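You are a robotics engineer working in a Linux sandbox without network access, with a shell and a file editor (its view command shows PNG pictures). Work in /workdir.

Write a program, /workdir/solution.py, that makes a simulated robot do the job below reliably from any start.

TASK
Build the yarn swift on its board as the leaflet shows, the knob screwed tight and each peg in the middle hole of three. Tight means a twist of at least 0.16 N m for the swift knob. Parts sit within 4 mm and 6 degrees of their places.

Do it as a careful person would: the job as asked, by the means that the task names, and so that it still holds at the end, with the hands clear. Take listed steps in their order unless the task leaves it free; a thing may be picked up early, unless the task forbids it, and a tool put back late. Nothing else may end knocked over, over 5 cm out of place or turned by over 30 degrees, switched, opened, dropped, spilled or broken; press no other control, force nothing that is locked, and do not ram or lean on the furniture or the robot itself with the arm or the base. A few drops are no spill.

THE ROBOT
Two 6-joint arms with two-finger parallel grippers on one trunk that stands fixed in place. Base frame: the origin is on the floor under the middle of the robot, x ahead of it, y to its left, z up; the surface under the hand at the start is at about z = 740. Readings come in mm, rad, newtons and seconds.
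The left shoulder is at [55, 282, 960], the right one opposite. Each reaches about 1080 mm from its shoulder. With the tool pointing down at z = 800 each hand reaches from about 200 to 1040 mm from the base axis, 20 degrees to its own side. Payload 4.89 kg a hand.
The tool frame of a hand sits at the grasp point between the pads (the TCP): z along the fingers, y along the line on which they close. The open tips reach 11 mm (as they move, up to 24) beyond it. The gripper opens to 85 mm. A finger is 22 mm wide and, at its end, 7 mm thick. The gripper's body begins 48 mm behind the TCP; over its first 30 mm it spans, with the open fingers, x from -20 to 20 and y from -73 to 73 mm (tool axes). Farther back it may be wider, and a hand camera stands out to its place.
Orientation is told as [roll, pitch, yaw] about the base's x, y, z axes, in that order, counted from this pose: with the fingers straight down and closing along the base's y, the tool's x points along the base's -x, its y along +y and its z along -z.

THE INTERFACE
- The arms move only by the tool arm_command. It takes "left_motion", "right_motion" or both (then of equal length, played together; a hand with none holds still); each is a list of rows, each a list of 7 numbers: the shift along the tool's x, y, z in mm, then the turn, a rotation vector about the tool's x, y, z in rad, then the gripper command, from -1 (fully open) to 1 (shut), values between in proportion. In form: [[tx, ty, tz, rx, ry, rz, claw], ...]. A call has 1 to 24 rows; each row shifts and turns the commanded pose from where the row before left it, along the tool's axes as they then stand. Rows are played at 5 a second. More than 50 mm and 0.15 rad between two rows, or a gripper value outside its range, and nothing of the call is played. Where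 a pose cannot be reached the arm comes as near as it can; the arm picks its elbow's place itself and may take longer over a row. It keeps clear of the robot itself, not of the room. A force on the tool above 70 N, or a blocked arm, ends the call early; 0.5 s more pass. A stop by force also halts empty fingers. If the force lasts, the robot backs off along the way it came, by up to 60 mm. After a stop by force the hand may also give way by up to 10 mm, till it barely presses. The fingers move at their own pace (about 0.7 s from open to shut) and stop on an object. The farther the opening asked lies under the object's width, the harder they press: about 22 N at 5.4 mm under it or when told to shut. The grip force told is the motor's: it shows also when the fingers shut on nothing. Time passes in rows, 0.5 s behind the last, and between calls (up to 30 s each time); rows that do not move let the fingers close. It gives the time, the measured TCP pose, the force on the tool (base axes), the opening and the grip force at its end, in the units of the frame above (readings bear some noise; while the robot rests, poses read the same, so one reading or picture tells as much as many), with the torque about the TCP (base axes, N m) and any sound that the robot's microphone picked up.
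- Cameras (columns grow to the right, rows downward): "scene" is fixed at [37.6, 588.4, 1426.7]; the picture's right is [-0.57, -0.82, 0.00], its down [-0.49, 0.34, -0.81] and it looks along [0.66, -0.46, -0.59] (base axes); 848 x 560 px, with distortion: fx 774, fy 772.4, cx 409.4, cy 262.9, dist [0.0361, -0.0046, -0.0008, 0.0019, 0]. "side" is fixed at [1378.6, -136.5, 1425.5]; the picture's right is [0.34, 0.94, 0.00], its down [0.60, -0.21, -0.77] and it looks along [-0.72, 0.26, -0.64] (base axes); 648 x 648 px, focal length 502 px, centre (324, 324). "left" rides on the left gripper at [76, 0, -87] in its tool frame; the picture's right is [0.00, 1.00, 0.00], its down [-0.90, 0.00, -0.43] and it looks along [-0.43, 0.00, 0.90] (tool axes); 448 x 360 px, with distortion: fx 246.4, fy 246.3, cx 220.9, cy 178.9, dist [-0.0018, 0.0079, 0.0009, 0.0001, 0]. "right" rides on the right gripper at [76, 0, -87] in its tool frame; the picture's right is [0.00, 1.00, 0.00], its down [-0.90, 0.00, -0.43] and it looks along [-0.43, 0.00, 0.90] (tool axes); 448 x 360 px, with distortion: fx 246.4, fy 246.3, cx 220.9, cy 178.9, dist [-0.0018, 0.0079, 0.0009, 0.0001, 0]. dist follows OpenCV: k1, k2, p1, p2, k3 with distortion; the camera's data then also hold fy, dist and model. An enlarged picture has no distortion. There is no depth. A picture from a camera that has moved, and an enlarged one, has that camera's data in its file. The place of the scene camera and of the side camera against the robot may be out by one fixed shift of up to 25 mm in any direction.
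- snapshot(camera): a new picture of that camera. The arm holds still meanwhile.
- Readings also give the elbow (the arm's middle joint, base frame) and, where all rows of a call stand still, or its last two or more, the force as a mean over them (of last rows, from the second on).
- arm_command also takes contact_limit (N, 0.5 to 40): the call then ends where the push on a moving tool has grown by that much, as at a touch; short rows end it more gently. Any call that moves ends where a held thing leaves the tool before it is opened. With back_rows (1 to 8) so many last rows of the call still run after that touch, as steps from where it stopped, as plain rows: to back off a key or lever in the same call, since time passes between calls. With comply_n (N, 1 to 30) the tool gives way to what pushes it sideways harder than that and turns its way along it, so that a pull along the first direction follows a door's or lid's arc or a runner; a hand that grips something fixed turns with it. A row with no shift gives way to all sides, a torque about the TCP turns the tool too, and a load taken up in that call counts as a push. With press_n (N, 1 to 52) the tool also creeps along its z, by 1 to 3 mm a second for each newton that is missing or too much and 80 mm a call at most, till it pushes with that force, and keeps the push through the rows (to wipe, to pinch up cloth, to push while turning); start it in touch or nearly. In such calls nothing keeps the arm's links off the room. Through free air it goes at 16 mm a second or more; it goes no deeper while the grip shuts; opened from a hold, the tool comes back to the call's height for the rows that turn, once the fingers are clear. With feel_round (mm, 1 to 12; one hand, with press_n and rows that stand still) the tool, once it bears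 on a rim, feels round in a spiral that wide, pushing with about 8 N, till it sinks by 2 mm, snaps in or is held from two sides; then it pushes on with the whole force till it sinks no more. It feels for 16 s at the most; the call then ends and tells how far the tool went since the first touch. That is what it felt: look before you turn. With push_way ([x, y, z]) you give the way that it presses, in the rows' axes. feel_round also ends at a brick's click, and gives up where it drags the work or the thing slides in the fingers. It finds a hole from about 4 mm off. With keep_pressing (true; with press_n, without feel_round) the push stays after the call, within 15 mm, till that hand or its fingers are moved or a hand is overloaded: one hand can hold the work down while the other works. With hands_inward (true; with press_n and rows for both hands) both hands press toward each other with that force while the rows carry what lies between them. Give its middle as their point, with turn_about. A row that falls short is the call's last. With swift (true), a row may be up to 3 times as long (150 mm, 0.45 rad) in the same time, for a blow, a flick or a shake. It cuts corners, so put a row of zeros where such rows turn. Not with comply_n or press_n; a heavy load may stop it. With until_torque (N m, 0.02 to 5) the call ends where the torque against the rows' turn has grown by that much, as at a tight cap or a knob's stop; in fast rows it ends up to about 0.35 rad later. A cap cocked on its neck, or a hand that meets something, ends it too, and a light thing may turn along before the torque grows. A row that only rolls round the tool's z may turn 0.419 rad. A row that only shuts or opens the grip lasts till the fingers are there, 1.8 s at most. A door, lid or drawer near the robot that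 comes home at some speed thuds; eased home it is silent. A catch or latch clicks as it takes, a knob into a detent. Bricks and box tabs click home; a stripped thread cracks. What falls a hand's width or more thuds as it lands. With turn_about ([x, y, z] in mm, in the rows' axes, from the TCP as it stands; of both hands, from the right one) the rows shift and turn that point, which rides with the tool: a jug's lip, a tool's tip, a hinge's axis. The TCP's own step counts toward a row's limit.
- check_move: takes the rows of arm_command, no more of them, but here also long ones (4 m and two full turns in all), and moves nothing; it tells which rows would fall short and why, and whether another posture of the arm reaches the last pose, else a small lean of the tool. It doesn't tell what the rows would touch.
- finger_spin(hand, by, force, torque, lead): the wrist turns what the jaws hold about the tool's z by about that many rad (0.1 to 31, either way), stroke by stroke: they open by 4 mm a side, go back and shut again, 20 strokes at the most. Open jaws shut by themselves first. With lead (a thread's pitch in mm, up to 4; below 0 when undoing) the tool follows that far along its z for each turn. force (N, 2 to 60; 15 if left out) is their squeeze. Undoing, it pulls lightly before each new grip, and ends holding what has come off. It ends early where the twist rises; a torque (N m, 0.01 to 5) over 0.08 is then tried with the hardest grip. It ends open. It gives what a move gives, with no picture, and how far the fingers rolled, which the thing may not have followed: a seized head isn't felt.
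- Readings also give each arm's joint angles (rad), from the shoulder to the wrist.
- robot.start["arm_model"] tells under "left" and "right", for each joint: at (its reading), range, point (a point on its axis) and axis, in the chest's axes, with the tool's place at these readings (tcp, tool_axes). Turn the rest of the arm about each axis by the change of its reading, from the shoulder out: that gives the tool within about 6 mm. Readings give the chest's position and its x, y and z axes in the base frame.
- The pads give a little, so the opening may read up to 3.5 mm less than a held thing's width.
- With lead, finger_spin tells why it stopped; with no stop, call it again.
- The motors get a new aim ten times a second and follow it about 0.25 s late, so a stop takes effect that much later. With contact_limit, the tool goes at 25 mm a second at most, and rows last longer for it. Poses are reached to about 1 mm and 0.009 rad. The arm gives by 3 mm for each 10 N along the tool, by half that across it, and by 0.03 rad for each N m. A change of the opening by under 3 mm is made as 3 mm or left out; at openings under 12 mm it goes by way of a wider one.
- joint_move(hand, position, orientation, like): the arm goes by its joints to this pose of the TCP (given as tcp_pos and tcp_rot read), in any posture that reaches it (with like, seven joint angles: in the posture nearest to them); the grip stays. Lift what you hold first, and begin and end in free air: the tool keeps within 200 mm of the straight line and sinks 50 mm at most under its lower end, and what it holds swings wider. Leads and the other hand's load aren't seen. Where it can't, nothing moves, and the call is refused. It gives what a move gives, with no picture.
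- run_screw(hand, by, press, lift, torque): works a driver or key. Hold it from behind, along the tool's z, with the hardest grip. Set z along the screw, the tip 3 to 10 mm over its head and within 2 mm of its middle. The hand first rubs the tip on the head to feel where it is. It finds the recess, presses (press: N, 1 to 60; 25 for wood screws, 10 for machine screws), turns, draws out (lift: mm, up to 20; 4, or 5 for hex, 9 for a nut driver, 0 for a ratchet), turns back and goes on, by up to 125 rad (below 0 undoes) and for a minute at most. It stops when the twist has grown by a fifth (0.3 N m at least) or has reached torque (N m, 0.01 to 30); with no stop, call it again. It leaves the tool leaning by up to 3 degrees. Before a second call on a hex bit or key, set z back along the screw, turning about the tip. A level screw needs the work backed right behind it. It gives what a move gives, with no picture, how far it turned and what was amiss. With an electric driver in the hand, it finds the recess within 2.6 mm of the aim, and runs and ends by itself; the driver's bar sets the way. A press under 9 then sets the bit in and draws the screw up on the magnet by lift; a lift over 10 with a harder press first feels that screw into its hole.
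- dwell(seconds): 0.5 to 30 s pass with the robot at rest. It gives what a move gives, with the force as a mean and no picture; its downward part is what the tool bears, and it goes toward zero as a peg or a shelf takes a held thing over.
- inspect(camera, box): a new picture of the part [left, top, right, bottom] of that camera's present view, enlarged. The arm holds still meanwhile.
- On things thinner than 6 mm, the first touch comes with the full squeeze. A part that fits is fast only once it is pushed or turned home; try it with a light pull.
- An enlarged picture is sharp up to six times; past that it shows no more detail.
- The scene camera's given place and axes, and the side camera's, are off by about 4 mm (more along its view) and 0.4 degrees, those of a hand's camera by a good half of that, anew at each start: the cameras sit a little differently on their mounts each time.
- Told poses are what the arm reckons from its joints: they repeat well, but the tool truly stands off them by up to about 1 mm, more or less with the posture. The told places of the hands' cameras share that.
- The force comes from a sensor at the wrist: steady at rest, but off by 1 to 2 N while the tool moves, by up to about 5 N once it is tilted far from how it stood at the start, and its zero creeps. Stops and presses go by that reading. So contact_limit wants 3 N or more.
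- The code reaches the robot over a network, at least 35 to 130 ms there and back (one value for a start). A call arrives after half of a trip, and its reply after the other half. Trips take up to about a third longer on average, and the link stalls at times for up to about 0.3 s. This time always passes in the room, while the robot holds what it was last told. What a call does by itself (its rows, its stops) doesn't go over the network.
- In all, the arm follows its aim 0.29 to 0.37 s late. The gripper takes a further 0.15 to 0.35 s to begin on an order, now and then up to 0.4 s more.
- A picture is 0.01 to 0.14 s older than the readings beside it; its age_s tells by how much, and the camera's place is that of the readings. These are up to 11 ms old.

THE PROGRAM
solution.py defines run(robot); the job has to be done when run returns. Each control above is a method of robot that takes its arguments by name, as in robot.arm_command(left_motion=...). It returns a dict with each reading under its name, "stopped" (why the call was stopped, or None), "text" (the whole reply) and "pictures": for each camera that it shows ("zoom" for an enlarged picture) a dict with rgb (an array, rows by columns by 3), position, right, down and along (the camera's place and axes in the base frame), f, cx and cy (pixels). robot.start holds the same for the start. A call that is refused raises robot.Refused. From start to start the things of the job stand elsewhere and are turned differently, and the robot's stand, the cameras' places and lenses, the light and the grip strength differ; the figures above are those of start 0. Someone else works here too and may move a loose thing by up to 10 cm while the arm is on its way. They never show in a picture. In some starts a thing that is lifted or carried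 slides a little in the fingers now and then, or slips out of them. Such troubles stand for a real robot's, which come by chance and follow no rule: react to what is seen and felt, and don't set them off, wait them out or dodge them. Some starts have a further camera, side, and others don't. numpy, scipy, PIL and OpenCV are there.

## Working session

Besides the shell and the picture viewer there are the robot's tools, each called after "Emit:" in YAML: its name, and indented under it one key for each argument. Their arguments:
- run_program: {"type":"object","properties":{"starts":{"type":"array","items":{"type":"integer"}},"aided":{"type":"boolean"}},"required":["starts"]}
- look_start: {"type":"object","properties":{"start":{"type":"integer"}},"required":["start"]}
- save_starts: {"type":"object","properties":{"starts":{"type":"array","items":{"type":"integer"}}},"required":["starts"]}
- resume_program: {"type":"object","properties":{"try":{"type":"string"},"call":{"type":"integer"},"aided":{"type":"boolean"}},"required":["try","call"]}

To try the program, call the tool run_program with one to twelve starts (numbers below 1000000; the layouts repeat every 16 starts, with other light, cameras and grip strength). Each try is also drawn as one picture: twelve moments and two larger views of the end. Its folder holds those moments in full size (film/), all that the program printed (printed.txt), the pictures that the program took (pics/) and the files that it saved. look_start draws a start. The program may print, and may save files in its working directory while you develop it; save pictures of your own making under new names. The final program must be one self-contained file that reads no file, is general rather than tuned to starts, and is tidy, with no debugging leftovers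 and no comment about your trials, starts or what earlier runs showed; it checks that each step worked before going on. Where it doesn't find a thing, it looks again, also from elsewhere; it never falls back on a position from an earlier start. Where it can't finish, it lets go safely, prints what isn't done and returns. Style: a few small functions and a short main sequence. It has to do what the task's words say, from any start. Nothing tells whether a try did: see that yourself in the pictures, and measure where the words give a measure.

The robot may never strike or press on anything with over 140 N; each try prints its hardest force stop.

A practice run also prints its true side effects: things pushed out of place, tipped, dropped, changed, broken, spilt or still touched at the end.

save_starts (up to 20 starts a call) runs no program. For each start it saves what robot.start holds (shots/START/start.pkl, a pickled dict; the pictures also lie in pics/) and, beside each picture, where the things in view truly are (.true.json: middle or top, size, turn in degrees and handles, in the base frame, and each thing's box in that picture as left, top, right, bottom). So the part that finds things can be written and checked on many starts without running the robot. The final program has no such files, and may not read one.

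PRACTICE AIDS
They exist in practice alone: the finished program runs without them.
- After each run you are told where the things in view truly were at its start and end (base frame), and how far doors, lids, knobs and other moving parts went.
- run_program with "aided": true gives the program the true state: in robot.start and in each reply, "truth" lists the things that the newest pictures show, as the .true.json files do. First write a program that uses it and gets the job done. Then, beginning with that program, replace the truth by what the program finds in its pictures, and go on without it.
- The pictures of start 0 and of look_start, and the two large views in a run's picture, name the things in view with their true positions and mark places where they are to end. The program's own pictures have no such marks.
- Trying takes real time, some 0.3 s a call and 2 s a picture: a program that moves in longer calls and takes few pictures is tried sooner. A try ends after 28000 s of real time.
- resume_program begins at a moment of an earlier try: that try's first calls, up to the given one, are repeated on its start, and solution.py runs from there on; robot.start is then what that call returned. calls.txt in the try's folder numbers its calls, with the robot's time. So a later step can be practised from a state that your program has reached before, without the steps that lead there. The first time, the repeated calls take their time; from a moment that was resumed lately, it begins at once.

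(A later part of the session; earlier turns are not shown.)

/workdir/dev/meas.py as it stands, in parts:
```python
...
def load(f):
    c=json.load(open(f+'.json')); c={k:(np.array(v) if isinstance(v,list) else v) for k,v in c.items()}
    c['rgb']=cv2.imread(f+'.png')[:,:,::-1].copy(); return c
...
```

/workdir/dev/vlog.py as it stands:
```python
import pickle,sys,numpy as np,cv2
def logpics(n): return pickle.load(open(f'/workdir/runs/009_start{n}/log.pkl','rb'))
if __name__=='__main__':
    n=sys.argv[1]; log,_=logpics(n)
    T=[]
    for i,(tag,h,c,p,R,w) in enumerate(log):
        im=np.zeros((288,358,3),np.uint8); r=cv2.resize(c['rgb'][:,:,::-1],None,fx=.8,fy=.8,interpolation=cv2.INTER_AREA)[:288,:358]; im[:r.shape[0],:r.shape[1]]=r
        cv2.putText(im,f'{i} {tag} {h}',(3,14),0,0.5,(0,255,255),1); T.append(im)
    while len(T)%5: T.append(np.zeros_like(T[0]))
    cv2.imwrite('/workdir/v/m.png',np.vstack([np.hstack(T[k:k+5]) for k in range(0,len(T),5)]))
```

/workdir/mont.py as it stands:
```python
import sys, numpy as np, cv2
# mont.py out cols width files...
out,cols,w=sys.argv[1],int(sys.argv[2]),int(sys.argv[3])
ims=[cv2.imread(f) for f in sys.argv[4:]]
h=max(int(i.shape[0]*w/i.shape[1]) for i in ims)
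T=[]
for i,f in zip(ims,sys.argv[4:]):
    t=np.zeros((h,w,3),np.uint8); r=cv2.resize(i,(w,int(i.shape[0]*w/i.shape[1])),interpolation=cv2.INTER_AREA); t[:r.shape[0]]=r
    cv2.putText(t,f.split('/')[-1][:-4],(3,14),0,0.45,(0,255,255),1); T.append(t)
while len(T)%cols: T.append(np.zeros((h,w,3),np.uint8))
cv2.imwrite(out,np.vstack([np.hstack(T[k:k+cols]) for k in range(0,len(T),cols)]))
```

View /workdir/v/m1.png

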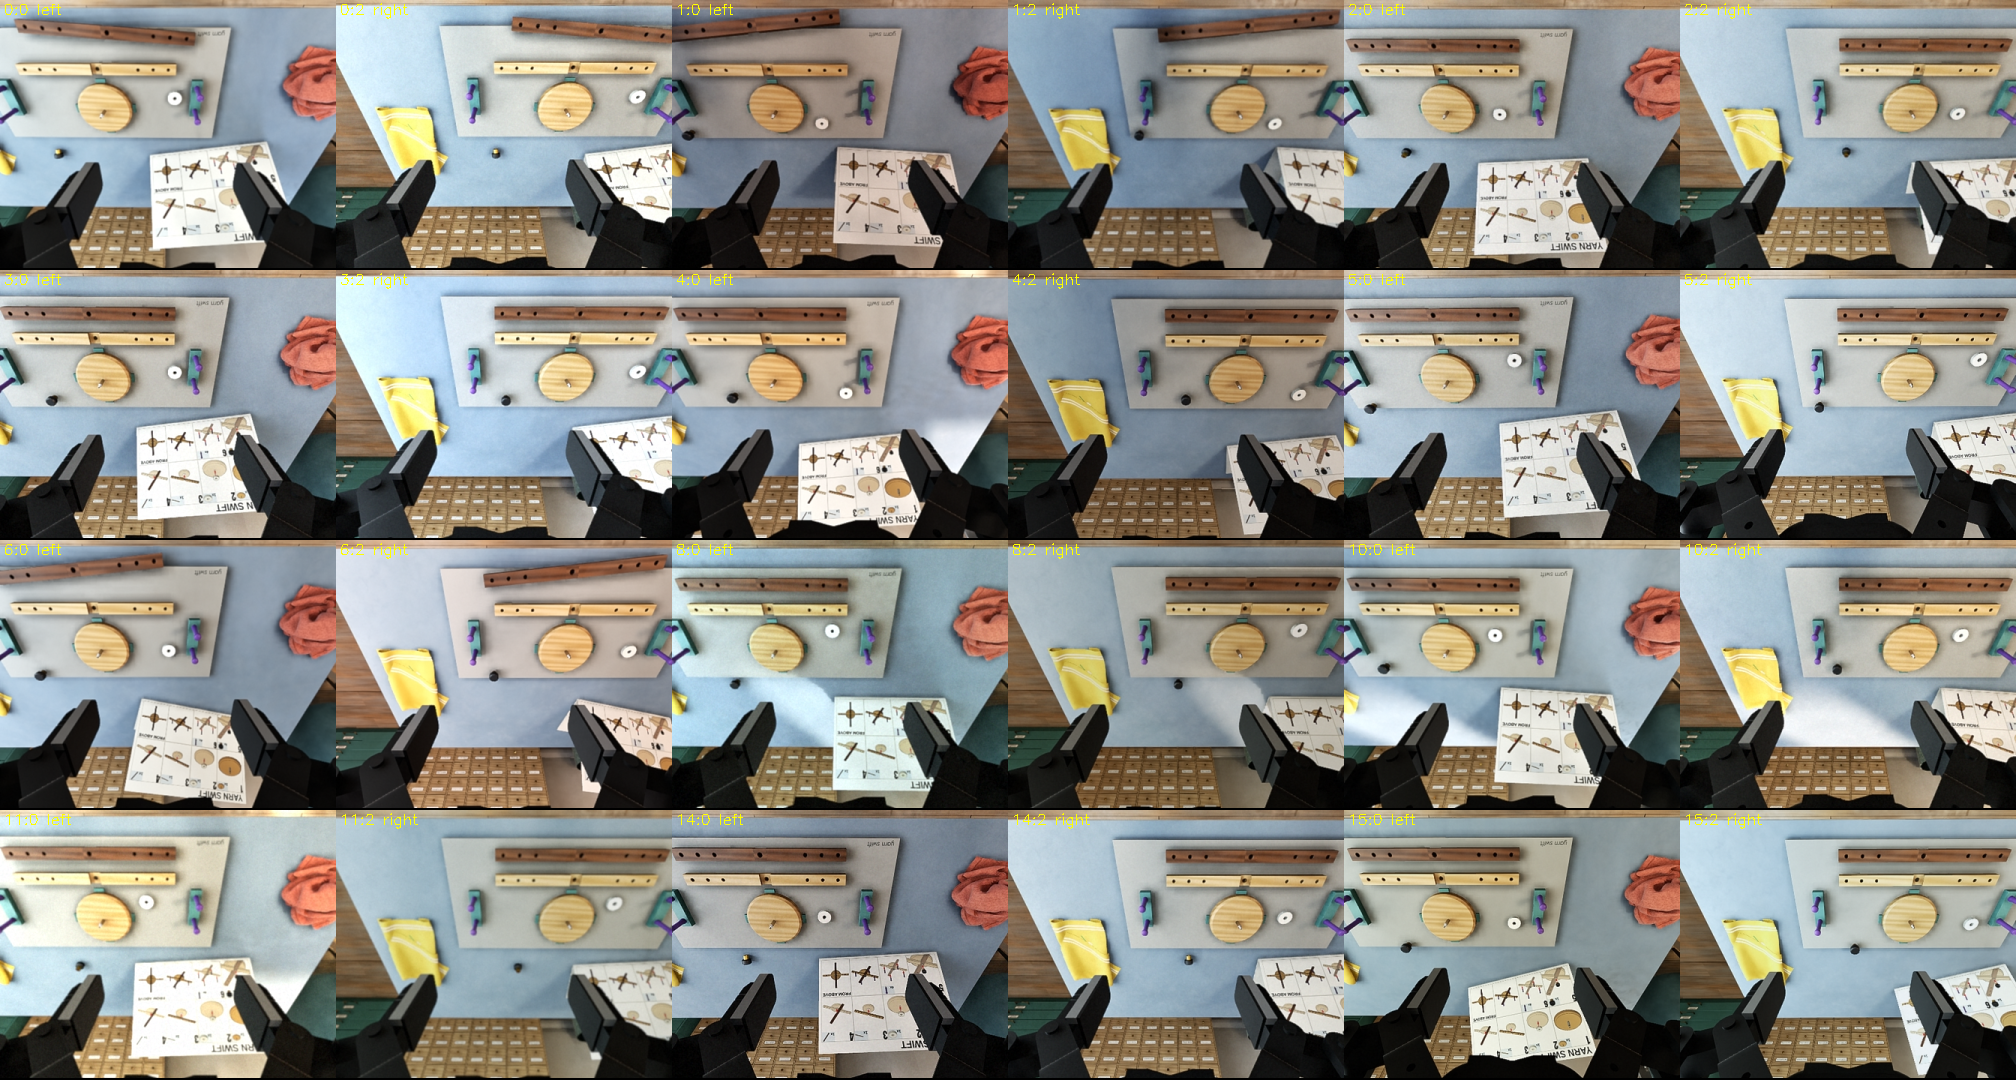

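View /workdir/v/m.png

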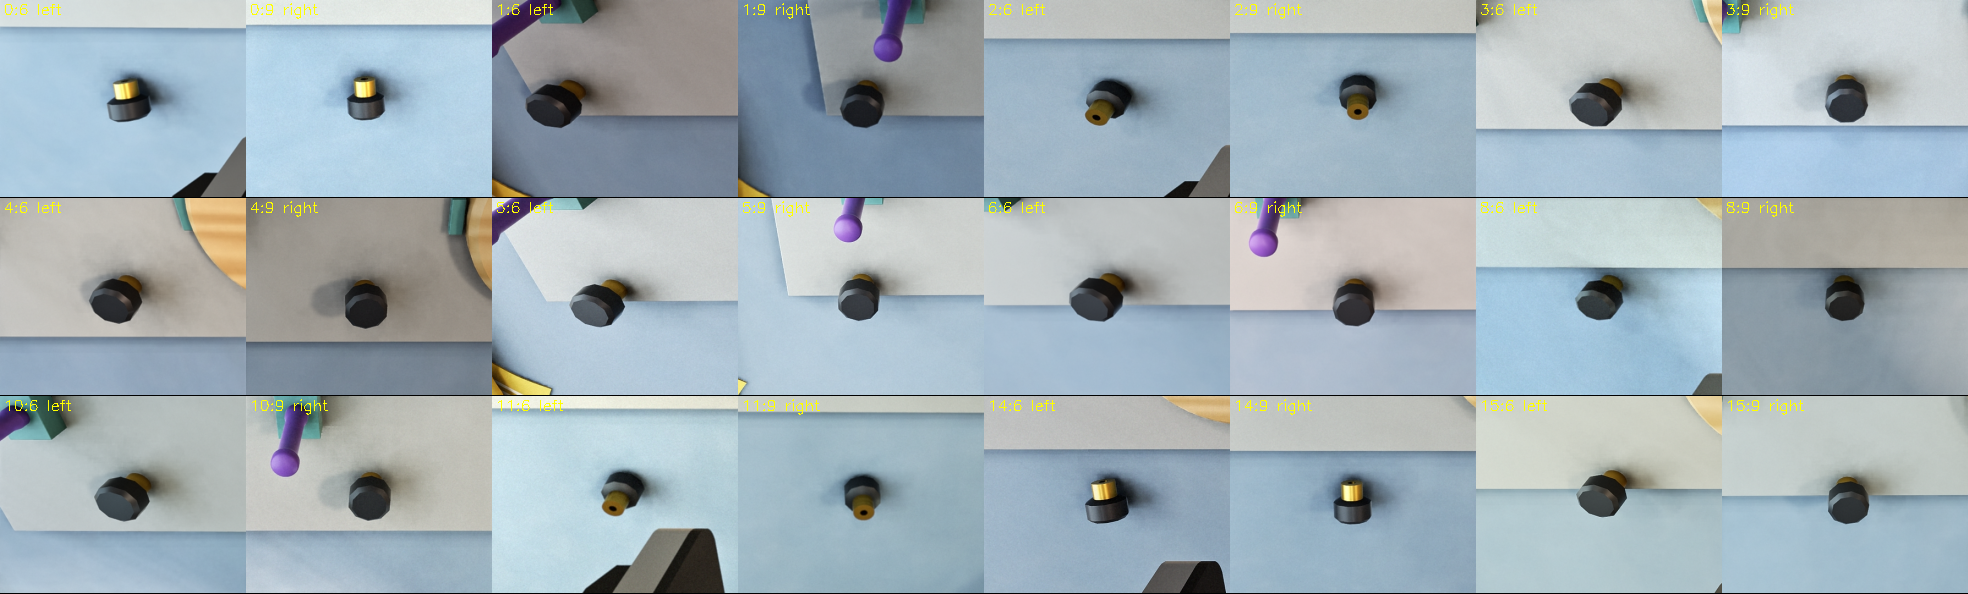

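```bash
cd /workdir && cat > dev/t1.py <<'E'
import sys,pickle,numpy as np,cv2
sys.path.insert(0,'dev')
from vlog import logpics
np.set_printoptions(precision=4, suppress=True, linewidth=160)
log,th=logpics(2)
for tag,h,c,p,R,w in log[:2]+log[-3:]:
    print(tag,h,w,{k:(v if k!='rgb' else v.shape) for k,v in c.items()})
    print(R.T@(np.array(c['position'])-p), R.T@np.array(c['along']))
s=pickle.load(open('shots/2/start.pkl','rb'))
print(s.keys()); print({k:(v if k!='rgb' else v.shape) for k,v in s['pictures']['left'].items()})
print(s['arm_model'])
def proj(c,P):
    d=np.asarray(P,float)-c['position']; z=d@c['along']
    return np.array([c['cx']+c['f']*(d@c['right'])/z, c['cy']+c['f']*(d@c['down'])/z])
for n in [0,1,2,3,4,5,6,8,10,11,14,15]:
    log,th=logpics(n)
    g=lambda k:[np.array(t['centre']) for t in th if k in t['name']]
    S=g('pale')[0]+[120,0,0]
    for tag,h,c,p,R,w in log:
        if tag!='wide': continue
        s=1 if h=='left' else -1
        pts=dict(pale=g('pale')[0]+[0,s*70,9],dark=g('dark')[0]+[0,0,9]+[0,s*40,0],base=[S[0]-40,S[1],774],board=[S[0]-60,S[1]+s*230,752],table=[S[0],S[1]+s*400,740],teal=[S[0]-38,S[1]+s*272,770],peg=[S[0],S[1]+s*270,830],knob=g('knob')[0]+[0,0,8],washer=g('washer')[0]+[12,0,5])
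        o=''
        for k,P in pts.items():
            u=np.round(proj(c,P)).astype(int)
            o+=f' {k}:'+(','.join(f'{v:3d}' for v in c['rgb'][u[1],u[0]]) if 0<=u[0]<448 and 0<=u[1]<360 else '-')
        print(n,h[0],o)
E
python dev/t1.py
```

```text
wide left 85.2 {'position': array([ 639.8,  250.5, 1263.4]), 'right': array([-0.0018,  1.    , -0.0028]), 'down': array([0.8145, 0.003 , 0.5801]), 'along': array([ 0.5801, -0.0012, -0.8145]), 'f': 245.5, 'cx': 222.1, 'cy': 178.3, 'age_s': 0.021, 'rgb': (358, 448, 3)}
[ 75.7897   0.138  -87.9606] [-0.4312  0.0018  0.9022]
fingers left 85.2 {'position': array([ 639.8,  250.5, 1263.4]), 'right': array([-0.0018,  1.    , -0.0028]), 'down': array([0.8145, 0.0031, 0.5801]), 'along': array([ 0.5801, -0.0012, -0.8145]), 'f': 368.1, 'cx': 225.3, 'cy': 87.6, 'age_s': 0.031, 'rgb': (358, 448, 3)}
[ 75.7897   0.138  -87.9606] [-0.4312  0.0018  0.9022]
dark close left 85.2 {'position': array([724.4, 165.7, 934. ]), 'right': array([ 1.    , -0.0015, -0.0018]), 'down': array([-0.0006, -0.9031,  0.4296]), 'along': array([-0.0022, -0.4296, -0.9031]), 'f': 459.4, 'cx': 223.7, 'cy': 240.6, 'age_s': 0.04, 'rgb': (358, 448, 3)}
[ 76.074   -0.7422 -87.4467] [-0.4314  0.0006  0.9022]
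fingers left 85.2 {'position': array([724.4, 165.7, 934. ]), 'right': array([ 1.    , -0.0016, -0.0017]), 'down': array([-0.0007, -0.9031,  0.4296]), 'along': array([-0.0022, -0.4296, -0.9031]), 'f': 368.1, 'cx': 225.3, 'cy': 87.6, 'age_s': 0.05, 'rgb': (358, 448, 3)}
[ 76.074   -0.7422 -87.4467] [-0.4314  0.0006  0.9022]
finger left 85.2 {'position': array([724.4, 165.7, 934. ]), 'right': array([ 1.    , -0.0016, -0.0018]), 'down': array([-0.0006, -0.9031,  0.4296]), 'along': array([-0.0022, -0.4296, -0.9031]), 'f': 768.6, 'cx': 600.6, 'cy': -81.1, 'age_s': 0.037, 'rgb': (358, 448, 3)}
[ 76.074   -0.7422 -87.4467] [-0.4314  0.0006  0.9022]
dict_keys(['stopped', 'text', 'clock', 'left_tcp_pos', 'left_tcp_rot', 'left_wrist_force', 'left_moment', 'left_gripper_width', 'left_grip_force', 'left_joint angles', 'left_elbow', 'right_tcp_pos', 'right_tcp_rot', 'right_wrist_force', 'right_moment', 'right_gripper_width', 'right_grip_force', 'right_joint angles', 'right_elbow', 'chest position', 'chest axes', 'pictures', 'arm_model'])
{'position': array([ 552.7,  283. , 1127.6]), 'right': array([-0.0013,  1.    , -0.0011]), 'down': array([0.9024, 0.0016, 0.4311]), 'along': array([ 0.4311, -0.0004, -0.9024]), 'f': 246.4, 'cx': 220.9, 'cy': 178.9, 'fy': 246.3, 'dist': array([-0.0018,  0.0079,  0.0009,  0.0001,  0.    ]), 'model': 'radial', 'age_s': 0.022, 'rgb': (360, 448, 3)}
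{'left': {'at': [0.00506, 0.21084, 0.0, 1.60186, 1.81322, 1.56992, 0.00628], 'range': [[-2.96706, 2.96706], [-1.65806, 1.95477], [0.0, 0.0], [0.03491, 2.86234], [-1.15192, 4.76475], [-2.96706, 2.96706], [-3.05433, 3.05433]], 'point': [[60.0, 420.0, 0.0], [59.3, 282.0, 0.0], [59.3, 282.0, 0.0], [148.9, 412.5, 415.6], [529.5, 410.6, 321.7], [528.8, 283.6, 321.7], [628.9, 283.0, 221.8]], 'axis': [[0.0, 0.0, -1.0], [0.0051, 1.0, 0.0], [0.0, 0.0, 0.0], [0.0051, 1.0, 0.0], [-0.0051, -1.0, 0.0], [1.0, -0.0051, 0.0005], [-0.0005, 0.001, 1.0]], 'slides': [False, False, False, False, False, False, False], 'tcp': [629.0, 282.8, 79.7], 'tool_axes': [[-1.0, -0.0012, -0.0005], [-0.0012, 1.0, -0.001], [0.0005, -0.001, -1.0]]}, 'right': {'at': [0.19932, 0.04049, 0.0, 1.69175, 1.73259, 1.5701, 0.19914], 'range': [[-2.96706, 2.96706], [-1.65806, 1.95477], [0.0, 0.0], [0.03491, 2.86234], [-1.15192, 4.76475], [-2.96706, 2.96706], [-3.05433, 3.05433]], 'point': [[60.0, -420.0, 0.0], [32.7, -284.7, 0.0], [32.7, -284.7, 0.0], [75.5, -409.7, 424.6], [454.8, -333.1, 361.6], [429.6, -208.6, 361.6], [527.7, -188.8, 261.7]], 'axis': [[0.0, 0.0, 1.0], [-0.198, 0.9802, 0.0], [0.0, 0.0, 0.0], [-0.198, 0.9802, 0.0], [0.198, -0.9802, 0.0], [-0.9802, -0.198, -0.0003], [0.0002, 0.0007, -1.0]], 'slides': [False, False, False, False, False, False, False], 'tcp': [527.7, -188.7, 119.6], 'tool_axes': [[-1.0, -0.0001, -0.0002], [-0.0001, 1.0, 0.0007], [0.0002, 0.0007, -1.0]]}}
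0 l  pale:234,198,130 dark:120, 80, 60 base:235,205,143 board:158,158,152 table:138,156,171 teal:112,155,170 peg:146, 99,200 knob: 77, 82, 81 washer:254,254,254
0 r  pale:255,244,195 dark:167,112, 80 base:252,220,158 board:178,185,184 table:180,209,228 teal:116,186,192 peg:139, 97,190 knob: 60, 59, 60 washer:255,255,255
1 l  pale:191,139, 79 dark:131, 82, 58 base:188,141, 83 board:103, 92, 86 table:126,128,134 teal: 80,113,108 peg: 95, 54,125 knob: 31, 28, 31 washer:226,209,196
1 r  pale:216,190,139 dark:119, 77, 53 base:190,150, 91 board: 89, 92, 93 table:113,137,164 teal: 61, 90,107 peg: 95, 67,142 knob: 20, 22, 24 washer:231,227,219
2 l  pale:216,182,122 dark:108, 69, 51 base:211,181,125 board:161,157,150 table:126,136,145 teal:110,126,161 peg:137, 91,179 knob: 65, 51, 14 washer:243,241,236
2 r  pale:237,218,177 dark:115, 73, 52 base:210,180,118 board:142,146,141 table:161,186,201 teal: 71, 77,120 peg:152,112,203 knob: 97, 74, 32 washer:236,234,226
3 l  pale:229,196,130 dark:140, 91, 65 base:227,196,134 board:173,172,167 table:141,155,171 teal:128,142,187 peg:138, 93,187 knob: 59, 58, 58 washer:255,254,255
3 r  pale:255,246,204 dark:141, 96, 68 base:251,226,167 board:177,184,184 table:177,209,241 teal:118,194,205 peg:134, 90,195 knob: 40, 44, 48 washer:253,255,255
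4 l  pale:230,178,106 dark:127, 75, 50 base:234,188,122 board:131,123,115 table:150,159,172 teal: 90, 81,138 peg:132, 82,160 knob: 36, 37, 39 washer:255,255,250
4 r  pale:203,173,123 dark: 83, 50, 34 base:176,133, 78 board:121,117,111 table:105,126,145 teal: 66,112,114 peg: 79, 50,105 knob: 24, 24, 24 washer:213,204,193
5 l  pale:223,198,140 dark:137, 94, 75 base:219,194,146 board:102,101, 95 table:117,134,149 teal:102,142,155 peg:148,105,197 knob: 72, 78, 82 washer:238,239,236
5 r  pale:243,228,190 dark:123, 79, 55 base:227,202,147 board:174,179,176 table:190,209,225 teal:146,201,206 peg:148,102,199 knob: 46, 50, 55 washer:171,170,165
6 l  pale:223,187,121 dark:156,110, 85 base:242,213,156 board:145,146,142 table:131,146,160 teal: 99,114,152 peg:114, 69,157 knob: 50, 52, 56 washer:255,255,255
6 r  pale:255,221,175 dark:148, 89, 60 base:233,186,119 board:167,159,155 table:189,200,215 teal:134,178,187 peg:156,103,195 knob: 42, 41, 44 washer:255,250,239
8 l  pale:212,190,119 dark:131, 93, 68 base:220,203,140 board:149,157,151 table:117,144,156 teal: 90,138,149 peg:111, 77,172 knob: 47, 55, 59 washer:252,255,255
8 r  pale:198,177,132 dark: 95, 60, 38 base:186,156, 99 board:141,137,126 table:142,158,169 teal: 98,148,144 peg:102, 66,130 knob: 26, 26, 25 washer:209,205,198
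10 l  pale:225,195,126 dark:132, 88, 61 base:219,192,129 board:154,156,145 table:152,170,178 teal:111,138,165 peg:124, 82,170 knob: 57, 67, 72 washer:253,254,255
10 r  pale:250,225,178 dark:132, 87, 57 base:231,195,127 board:150,151,143 table:159,185,202 teal: 89,119,140 peg:128, 85,180 knob: 32, 35, 37 washer:255,255,247
11 l  pale:253,234,146 dark:173,117, 81 base:252,228,151 board:211,210,189 table:172,190,190 teal:124,183,173 peg:154,113,204 knob:102, 75, 30 washer:255,252,255
11 r  pale:221,204,159 dark:100, 65, 44 base:197,169,106 board:154,158,148 table:151,177,189 teal:104,149,160 peg:122, 86,162 knob: 66, 50, 16 washer:231,234,227
14 l  pale:200,169,112 dark:121, 80, 59 base:189,156,103 board:137,136,130 table:106,120,132 teal:112,113,160 peg:105, 65,149 knob: 14,  1,  0 washer:222,218,212
14 r  pale:224,199,148 dark:107, 68, 46 base:215,183,126 board:140,145,142 table:175,198,212 teal:121,170,178 peg: 97, 64,141 knob: 66, 55, 23 washer:244,243,236
15 l  pale:211,177,108 dark:128, 87, 60 base:222,195,135 board:150,152,137 table:130,144,147 teal:107,145,151 peg:122, 79,161 knob: 43, 48, 48 washer:249,249,234
15 r  pale:233,223,183 dark:119, 82, 57 base:211,191,132 board:160,170,164 table:168,196,212 teal: 79,100,129 peg:146,109,199 knob: 36, 41, 44 washer:234,242,244
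```

```bash
cd /workdir && cat > dev/t2.py <<'E'
import sys,pickle,numpy as np,cv2
sys.path.insert(0,'dev')
from vlog import logpics
from scipy.spatial.transform import Rotation as Rot
np.set_printoptions(precision=2, suppress=True, linewidth=200)
for n in [0,1,2,3,4,5]:
    log,th=logpics(n)
    s=pickle.load(open(f'shots/{n}/start.pkl','rb'))
    for hand in ('left','right'):
        c=s['pictures'][hand]; p=np.array(s[hand+'_tcp_pos']); R=Rot.from_euler('xyz',s[hand+'_tcp_rot']).as_matrix()@np.diag([-1,1,-1])
        L=[('start',hand,c,p,R,0)]+[l for l in log if l[1]==hand and l[0] in('wide','peg','base close','spindle','dark close','finger')]
        for tag,h,c,p,R,w in L:
            print(n,h,f'{tag:11s}',R.T@(np.array(c['position'])-p), 1000*(R.T@np.array(c['along'])-[-.4313,0,.9022]), np.round(1000*(R.T@np.array(c['right']))[0],1), c['position'],p)
E
python dev/t2.py | head -48; cat runs/009_start2/calls.txt | head -8
```

```text
0 left start       [ 75.9   -0.81 -87.61] [0.31 0.65 0.21] 0.9 [ 416.1  267.2 1177.6] [ 492.   268.3 1090. ]
0 left wide        [ 75.39  -0.5  -87.66] [1.1  0.14 0.49] -0.4 [ 490.   198.9 1263.3] [ 579.5  199.4 1190.1]
0 left peg         [ 75.39  -0.5  -87.66] [1.1  0.14 0.49] -0.4 [ 490.   198.9 1263.3] [ 579.5  199.4 1190.1]
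0 left base close  [ 75.43  -0.89 -87.83] [0.41 1.16 0.2 ] 0.1 [659.4  20.3 967.1] [735.1  21.3 879.5]
0 left spindle     [ 75.43  -0.89 -87.83] [0.41 1.16 0.2 ] 0.1 [659.4  20.3 967.1] [735.1  21.3 879.5]
0 left base close  [ 74.9    0.17 -87.9 ] [ 1.8  -0.06  0.9 ] -0.2 [735.3  94.9 967.7] [735.   20.  879.8]
0 left spindle     [ 74.9    0.17 -87.9 ] [ 1.8  -0.06  0.9 ] -0.2 [735.3  94.9 967.7] [735.   20.  879.8]
0 left dark close  [ 74.8    0.07 -88.1 ] [ 1.7  -0.16  0.8 ] -0.2 [549.4 159.1 934.1] [549.2  84.3 846. ]
0 left finger      [ 74.8    0.07 -88.  ] [ 1.7  -0.16  0.9 ] -0.2 [549.4 159.1 934. ] [549.2  84.3 846. ]
0 right start       [ 75.43  -0.2  -86.85] [1.4  0.1  0.66] -0.6 [ 467.8 -136.8 1145.9] [ 543.4 -136.6 1059.2]
0 right wide        [ 75.75   0.   -86.91] [0.23 0.5  0.12] 0.2 [ 490.7 -180.1 1262.3] [ 580.5 -180.1 1190. ]
0 right peg         [ 75.75   0.   -86.91] [0.33 0.5  0.1 ] 0.2 [ 490.7 -180.1 1262.3] [ 580.5 -180.1 1190. ]
1 left start       [ 76.1   0.2 -87.8] [ 1.4 -1.4  0.6] -1.3 [ 428.1  244.8 1174.1] [ 504.2  244.6 1086.3]
1 left wide        [ 75.83   0.58 -87.99] [ 1.15 -2.45  0.56] -0.9 [ 539.9  150.4 1263.6] [ 629.6  150.  1189.8]
1 left peg         [ 75.83   0.58 -87.99] [ 1.15 -2.45  0.56] -1.0 [ 539.9  150.4 1263.6] [ 629.6  150.  1189.8]
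1 right start       [ 75.63  -0.1  -86.85] [ 2.01 -1.6   0.96] -0.7 [ 510.3 -200.5 1090.7] [ 586.1 -200.4 1004. ]
1 right wide        [ 75.45   0.27 -86.7 ] [ 0.7  -1.61  0.34] -0.8 [ 541.  -229.7 1262.6] [ 630.1 -229.8 1190. ]
1 right peg         [ 75.45   0.27 -86.7 ] [ 0.7  -1.61  0.34] -0.8 [ 541.  -229.7 1262.6] [ 630.1 -229.8 1190. ]
1 right base close  [ 75.53   0.08 -86.75] [ 1.2  -0.93  0.67] -0.6 [710.6 -50.3 966.2] [786.3 -50.7 879.6]
1 right spindle     [ 75.53   0.08 -86.75] [ 1.2  -0.93  0.67] -0.6 [710.6 -50.3 966.2] [786.3 -50.7 879.6]
1 right base close  [ 75.5    0.29 -86.8 ] [ 1.1  -0.52  0.6 ] 0.7 [ 785.1 -126.1  966.7] [785.3 -50.6 879.9]
1 right spindle     [ 75.5    0.29 -86.8 ] [ 1.1  -0.52  0.6 ] 0.7 [ 785.1 -126.1  966.7] [785.3 -50.6 879.9]
1 right dark close  [ 75.7    0.14 -86.5 ] [ 1.1  -1.18  0.5 ] -1.0 [ 584.5 -165.3  931.5] [584.4 -89.6 845. ]
1 right finger      [ 75.7    0.14 -86.5 ] [ 1.1  -1.18  0.5 ] -1.0 [ 584.5 -165.3  931.5] [584.4 -89.6 845. ]
2 left start       [ 76.2    0.28 -87.8 ] [0.2  0.54 0.2 ] -0.7 [ 552.7  283.  1127.6] [ 628.9  282.7 1039.8]
2 left wide        [ 75.79   0.14 -87.96] [ 0.07  1.83 -0.  ] 1.3 [ 639.8  250.5 1263.4] [ 729.6  250.1 1189.8]
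2 left peg         [ 75.79   0.14 -87.96] [ 0.07  1.83 -0.  ] 1.3 [ 639.8  250.5 1263.4] [ 729.6  250.1 1189.8]
2 left base close  [ 76.19   0.09 -87.94] [0.6  0.61 0.35] -0.7 [808.7  70.9 967. ] [885.5  71.4 879.6]
2 left spindle     [ 76.19   0.09 -87.94] [0.6  0.61 0.35] -0.6 [808.7  70.9 967. ] [885.5  71.4 879.6]
2 left base close  [ 75.97  -0.64 -87.65] [-0.11  0.45 -0.06] 0.8 [885.  145.9 967.4] [885.3  70.1 879.6]
2 left spindle     [ 75.97  -0.64 -87.65] [-0.11  0.45 -0.06] 0.8 [885.  145.9 967.4] [885.3  70.1 879.6]
2 left dark close  [ 76.07  -0.74 -87.45] [-0.11  0.55  0.04] 0.7 [724.4 165.7 934. ] [724.8  89.8 846.4]
2 left finger      [ 76.07  -0.74 -87.45] [-0.11  0.55  0.04] 0.6 [724.4 165.7 934. ] [724.8  89.8 846.4]
2 right start       [ 75.7   0.3 -86.9] [0.5 0.7 0.3] 0.3 [ 452.1 -188.6 1166.3] [ 527.8 -188.9 1079.4]
2 right wide        [ 75.51  -0.23 -86.31] [ 0.37 -0.    0.19] -0.7 [ 640.3 -129.9 1262.8] [ 729.4 -129.5 1190.6]
2 right peg         [ 75.51  -0.23 -86.31] [ 0.37 -0.    0.19] -0.7 [ 640.3 -129.9 1262.8] [ 729.4 -129.5 1190.6]
3 left start       [ 75.   -0.3 -87.9] [ 1.6 -2.   0.8] -1.8 [ 533.8  456.5 1167. ] [ 608.8  456.8 1079.1]
3 left wide        [ 74.88  -0.15 -87.96] [ 1.46 -2.47  0.69] -1.6 [ 490.3  299.3 1263.6] [ 579.5  299.8 1190.2]
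3 left peg         [ 74.88  -0.15 -87.96] [ 1.46 -2.47  0.69] -1.6 [ 490.3  299.3 1263.6] [ 579.5  299.8 1190.2]
3 left base close  [ 75.05   0.08 -87.9 ] [ 1.59 -2.81  0.68] -2.1 [659.5 118.9 967.8] [734.2 119.  879.6]
3 left spindle     [ 75.05   0.08 -87.9 ] [ 1.59 -2.81  0.68] -2.1 [659.5 118.9 967.8] [734.2 119.  879.6]
3 left base close  [ 75.15   0.81 -88.3 ] [ 0.51 -1.85  0.33] -1.3 [735.7 195.2 967.7] [734.9 119.7 879.7]
3 left spindle     [ 75.15   0.81 -88.3 ] [ 0.51 -1.85  0.33] -1.3 [735.7 195.2 967.7] [734.9 119.7 879.7]
3 left dark close  [ 75.47   0.42 -88.07] [-0.41 -1.16 -0.19] -1.3 [575.7 215.3 934.6] [575.2 140.1 846.3]
3 left finger      [ 75.47   0.42 -88.07] [-0.41 -1.16 -0.19] -1.3 [575.7 215.3 934.6] [575.2 140.1 846.3]
3 right start       [ 75.6   -0.25 -86.5 ] [ 1.2  -0.54  0.6 ] -0.5 [ 464.3 -149.5 1179.1] [ 539.9 -149.4 1092.6]
3 right wide        [ 76.03   0.22 -86.58] [ 1.16 -2.84  0.52] -2.0 [ 490.5  -79.5 1262.5] [ 580.3  -79.9 1190.3]
3 right peg         [ 76.03   0.22 -86.58] [ 1.16 -2.84  0.52] -2.0 [ 490.5  -79.5 1262.5] [ 580.3  -79.9 1190.3]
1 1.7 s arm_command
2 3.6 s arm_command
3 4.7 s dwell
4 4.8 s inspect
5 5.0 s inspect
6 6.1 s dwell
7 6.2 s inspect
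8 6.3 s inspect
```

```bash
cd /workdir && cat > dev/t3.py <<'E'
import sys,pickle,numpy as np,cv2
sys.path.insert(0,'dev')
from vlog import logpics
T=[]
for n,tag,k in [(2,'finger',0),(5,'finger',0),(3,'fingers',0),(10,'fingers',1)]:
    log,th=logpics(n)
    tag,h,c,p,R,w=[l for l in log if l[0]==tag][k]
    im=cv2.resize((255*(c['rgb'][:,:,::-1]/255)**.6).astype(np.uint8),None,fx=2,fy=2,interpolation=cv2.INTER_CUBIC)
    def pr(P):
        d=p+R@np.array(P,float)-c['position']; z=d@c['along']
        return (int(2*(c['cx']+c['f']*(d@c['right'])/z)+.5), int(2*(c['cy']+c['f']*(d@c['down'])/z)+.5))
    for s in (1,-1):
        for x in (-11,11):
            for y in (42.6,49.6):
                cv2.line(im,pr([x,s*y,11]),pr([x,s*y,-26]),(0,255,0),1)
        for z in (11,-26):
            Q=[pr([x,s*y,z]) for x,y in ((-11,42.6),(11,42.6),(11,49.6),(-11,49.6))]
            cv2.polylines(im,[np.array(Q)],True,(0,255,0),1)
    T.append(im)
cv2.imwrite('v/m.png',np.vstack([np.hstack(T[:2]),np.hstack(T[2:])]))
E
python dev/t3.py
```

```text
(no output)
```

View /workdir/v/m.png

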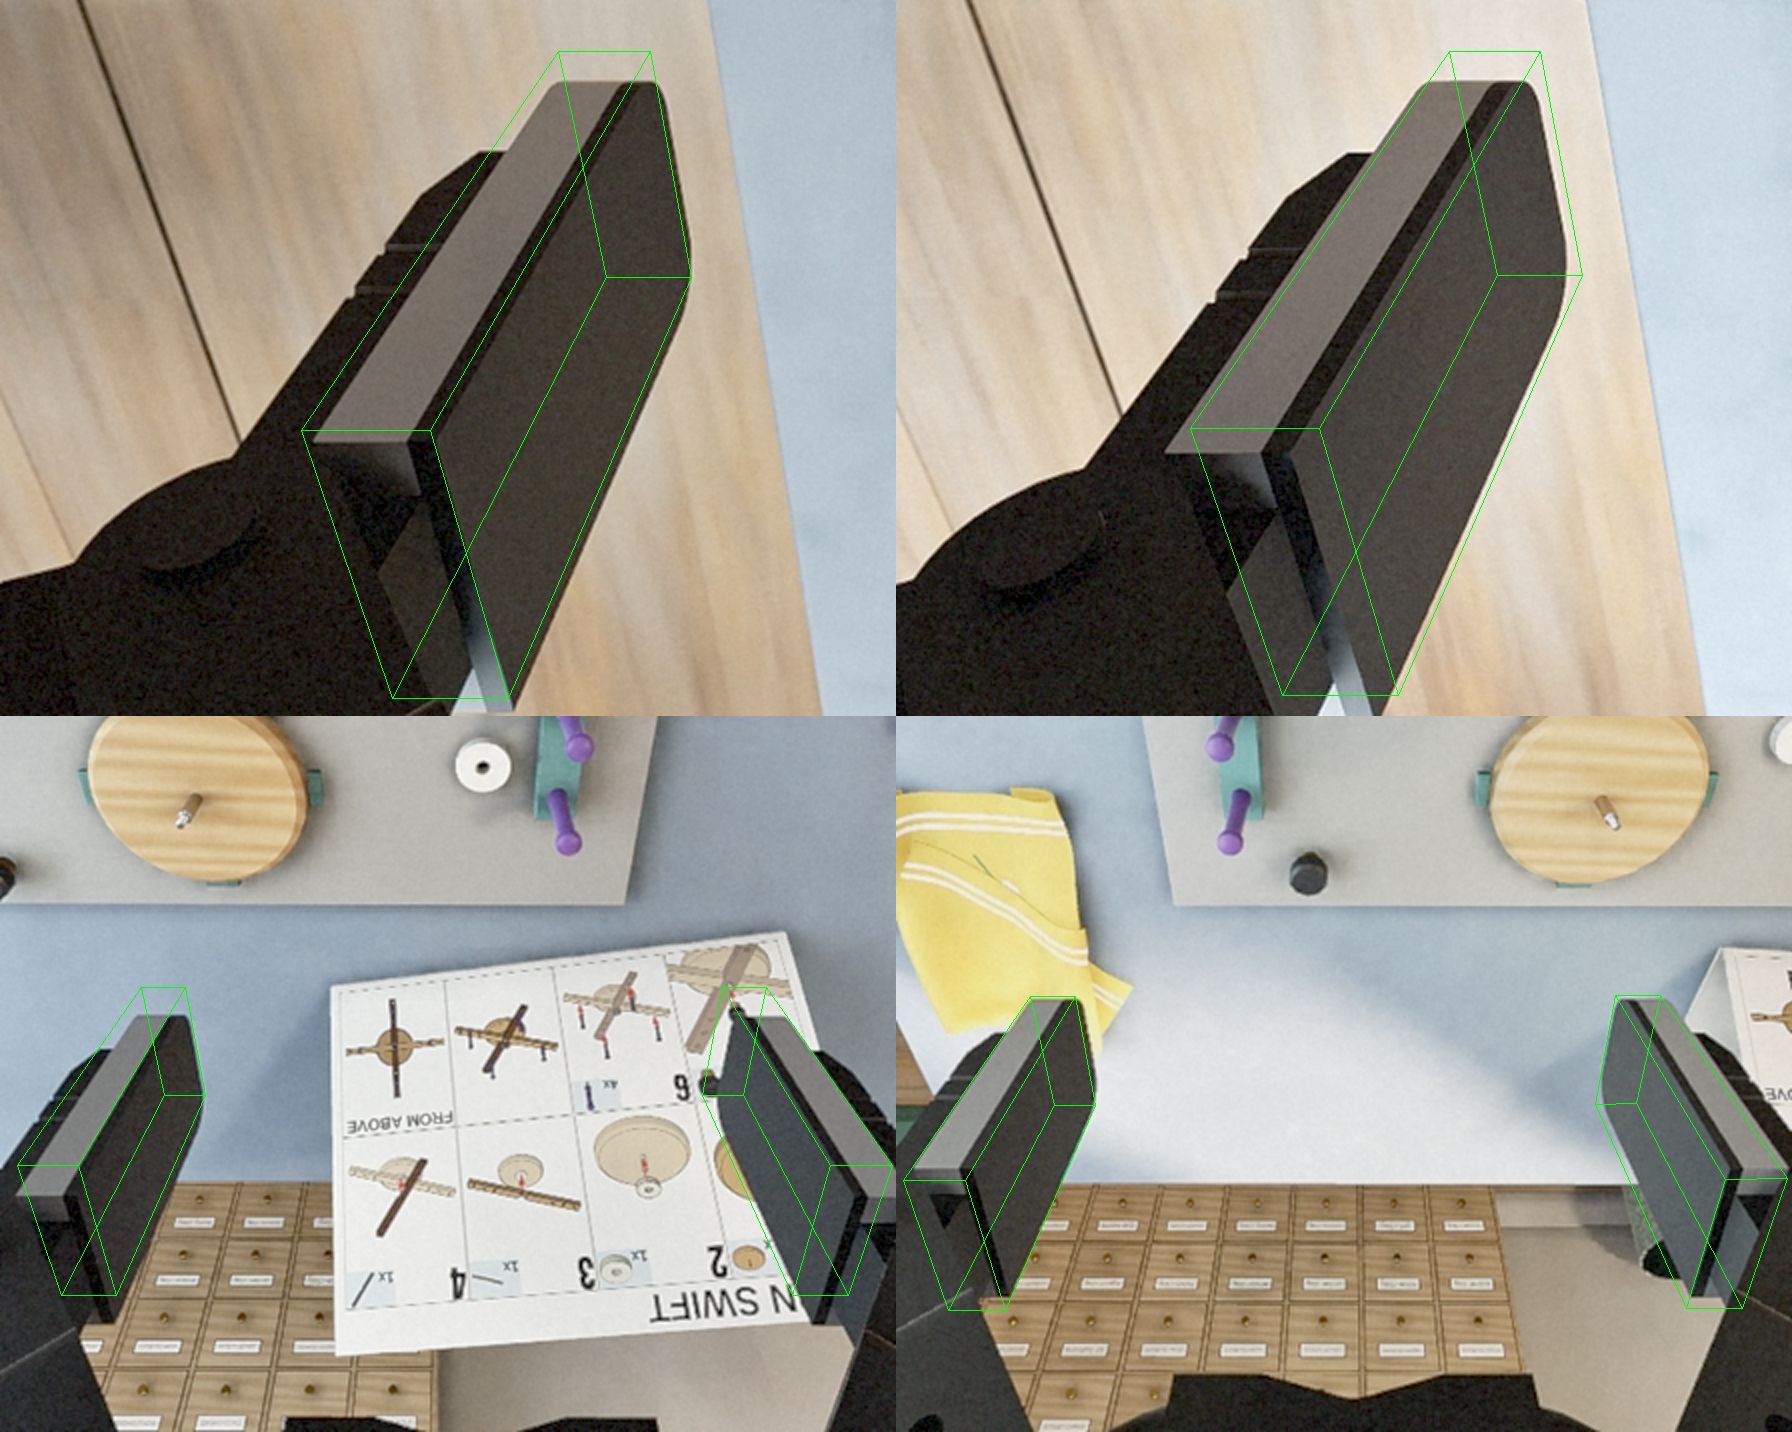

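```bash
cd /workdir && ls runs/004_start13/pics/*zoom.png runs/005_start13/pics/*zoom.png runs/008_start13/pics/*zoom.png | wc -l && python mont.py v/m.png 6 330 runs/004_start13/pics/*zoom.png runs/005_start13/pics/*zoom.png runs/008_start13/pics/*zoom.png; ls runs/004_start13/pics/*zoom.png runs/005_start13/pics/*zoom.png runs/008_start13/pics/*zoom.png | tr '\n' ' ' | sed 's/runs\///g; s/_start13\/pics//g; s/_zoom.png//g'
```

```text
23
004/009 004/012 004/015 004/019 004/023 005/012 005/015 005/033 005/050 005/060 005/068 005/071 005/076 005/080 005/084 008/088 008/096 008/100 008/114 008/127 008/134 008/138 008/152 
```

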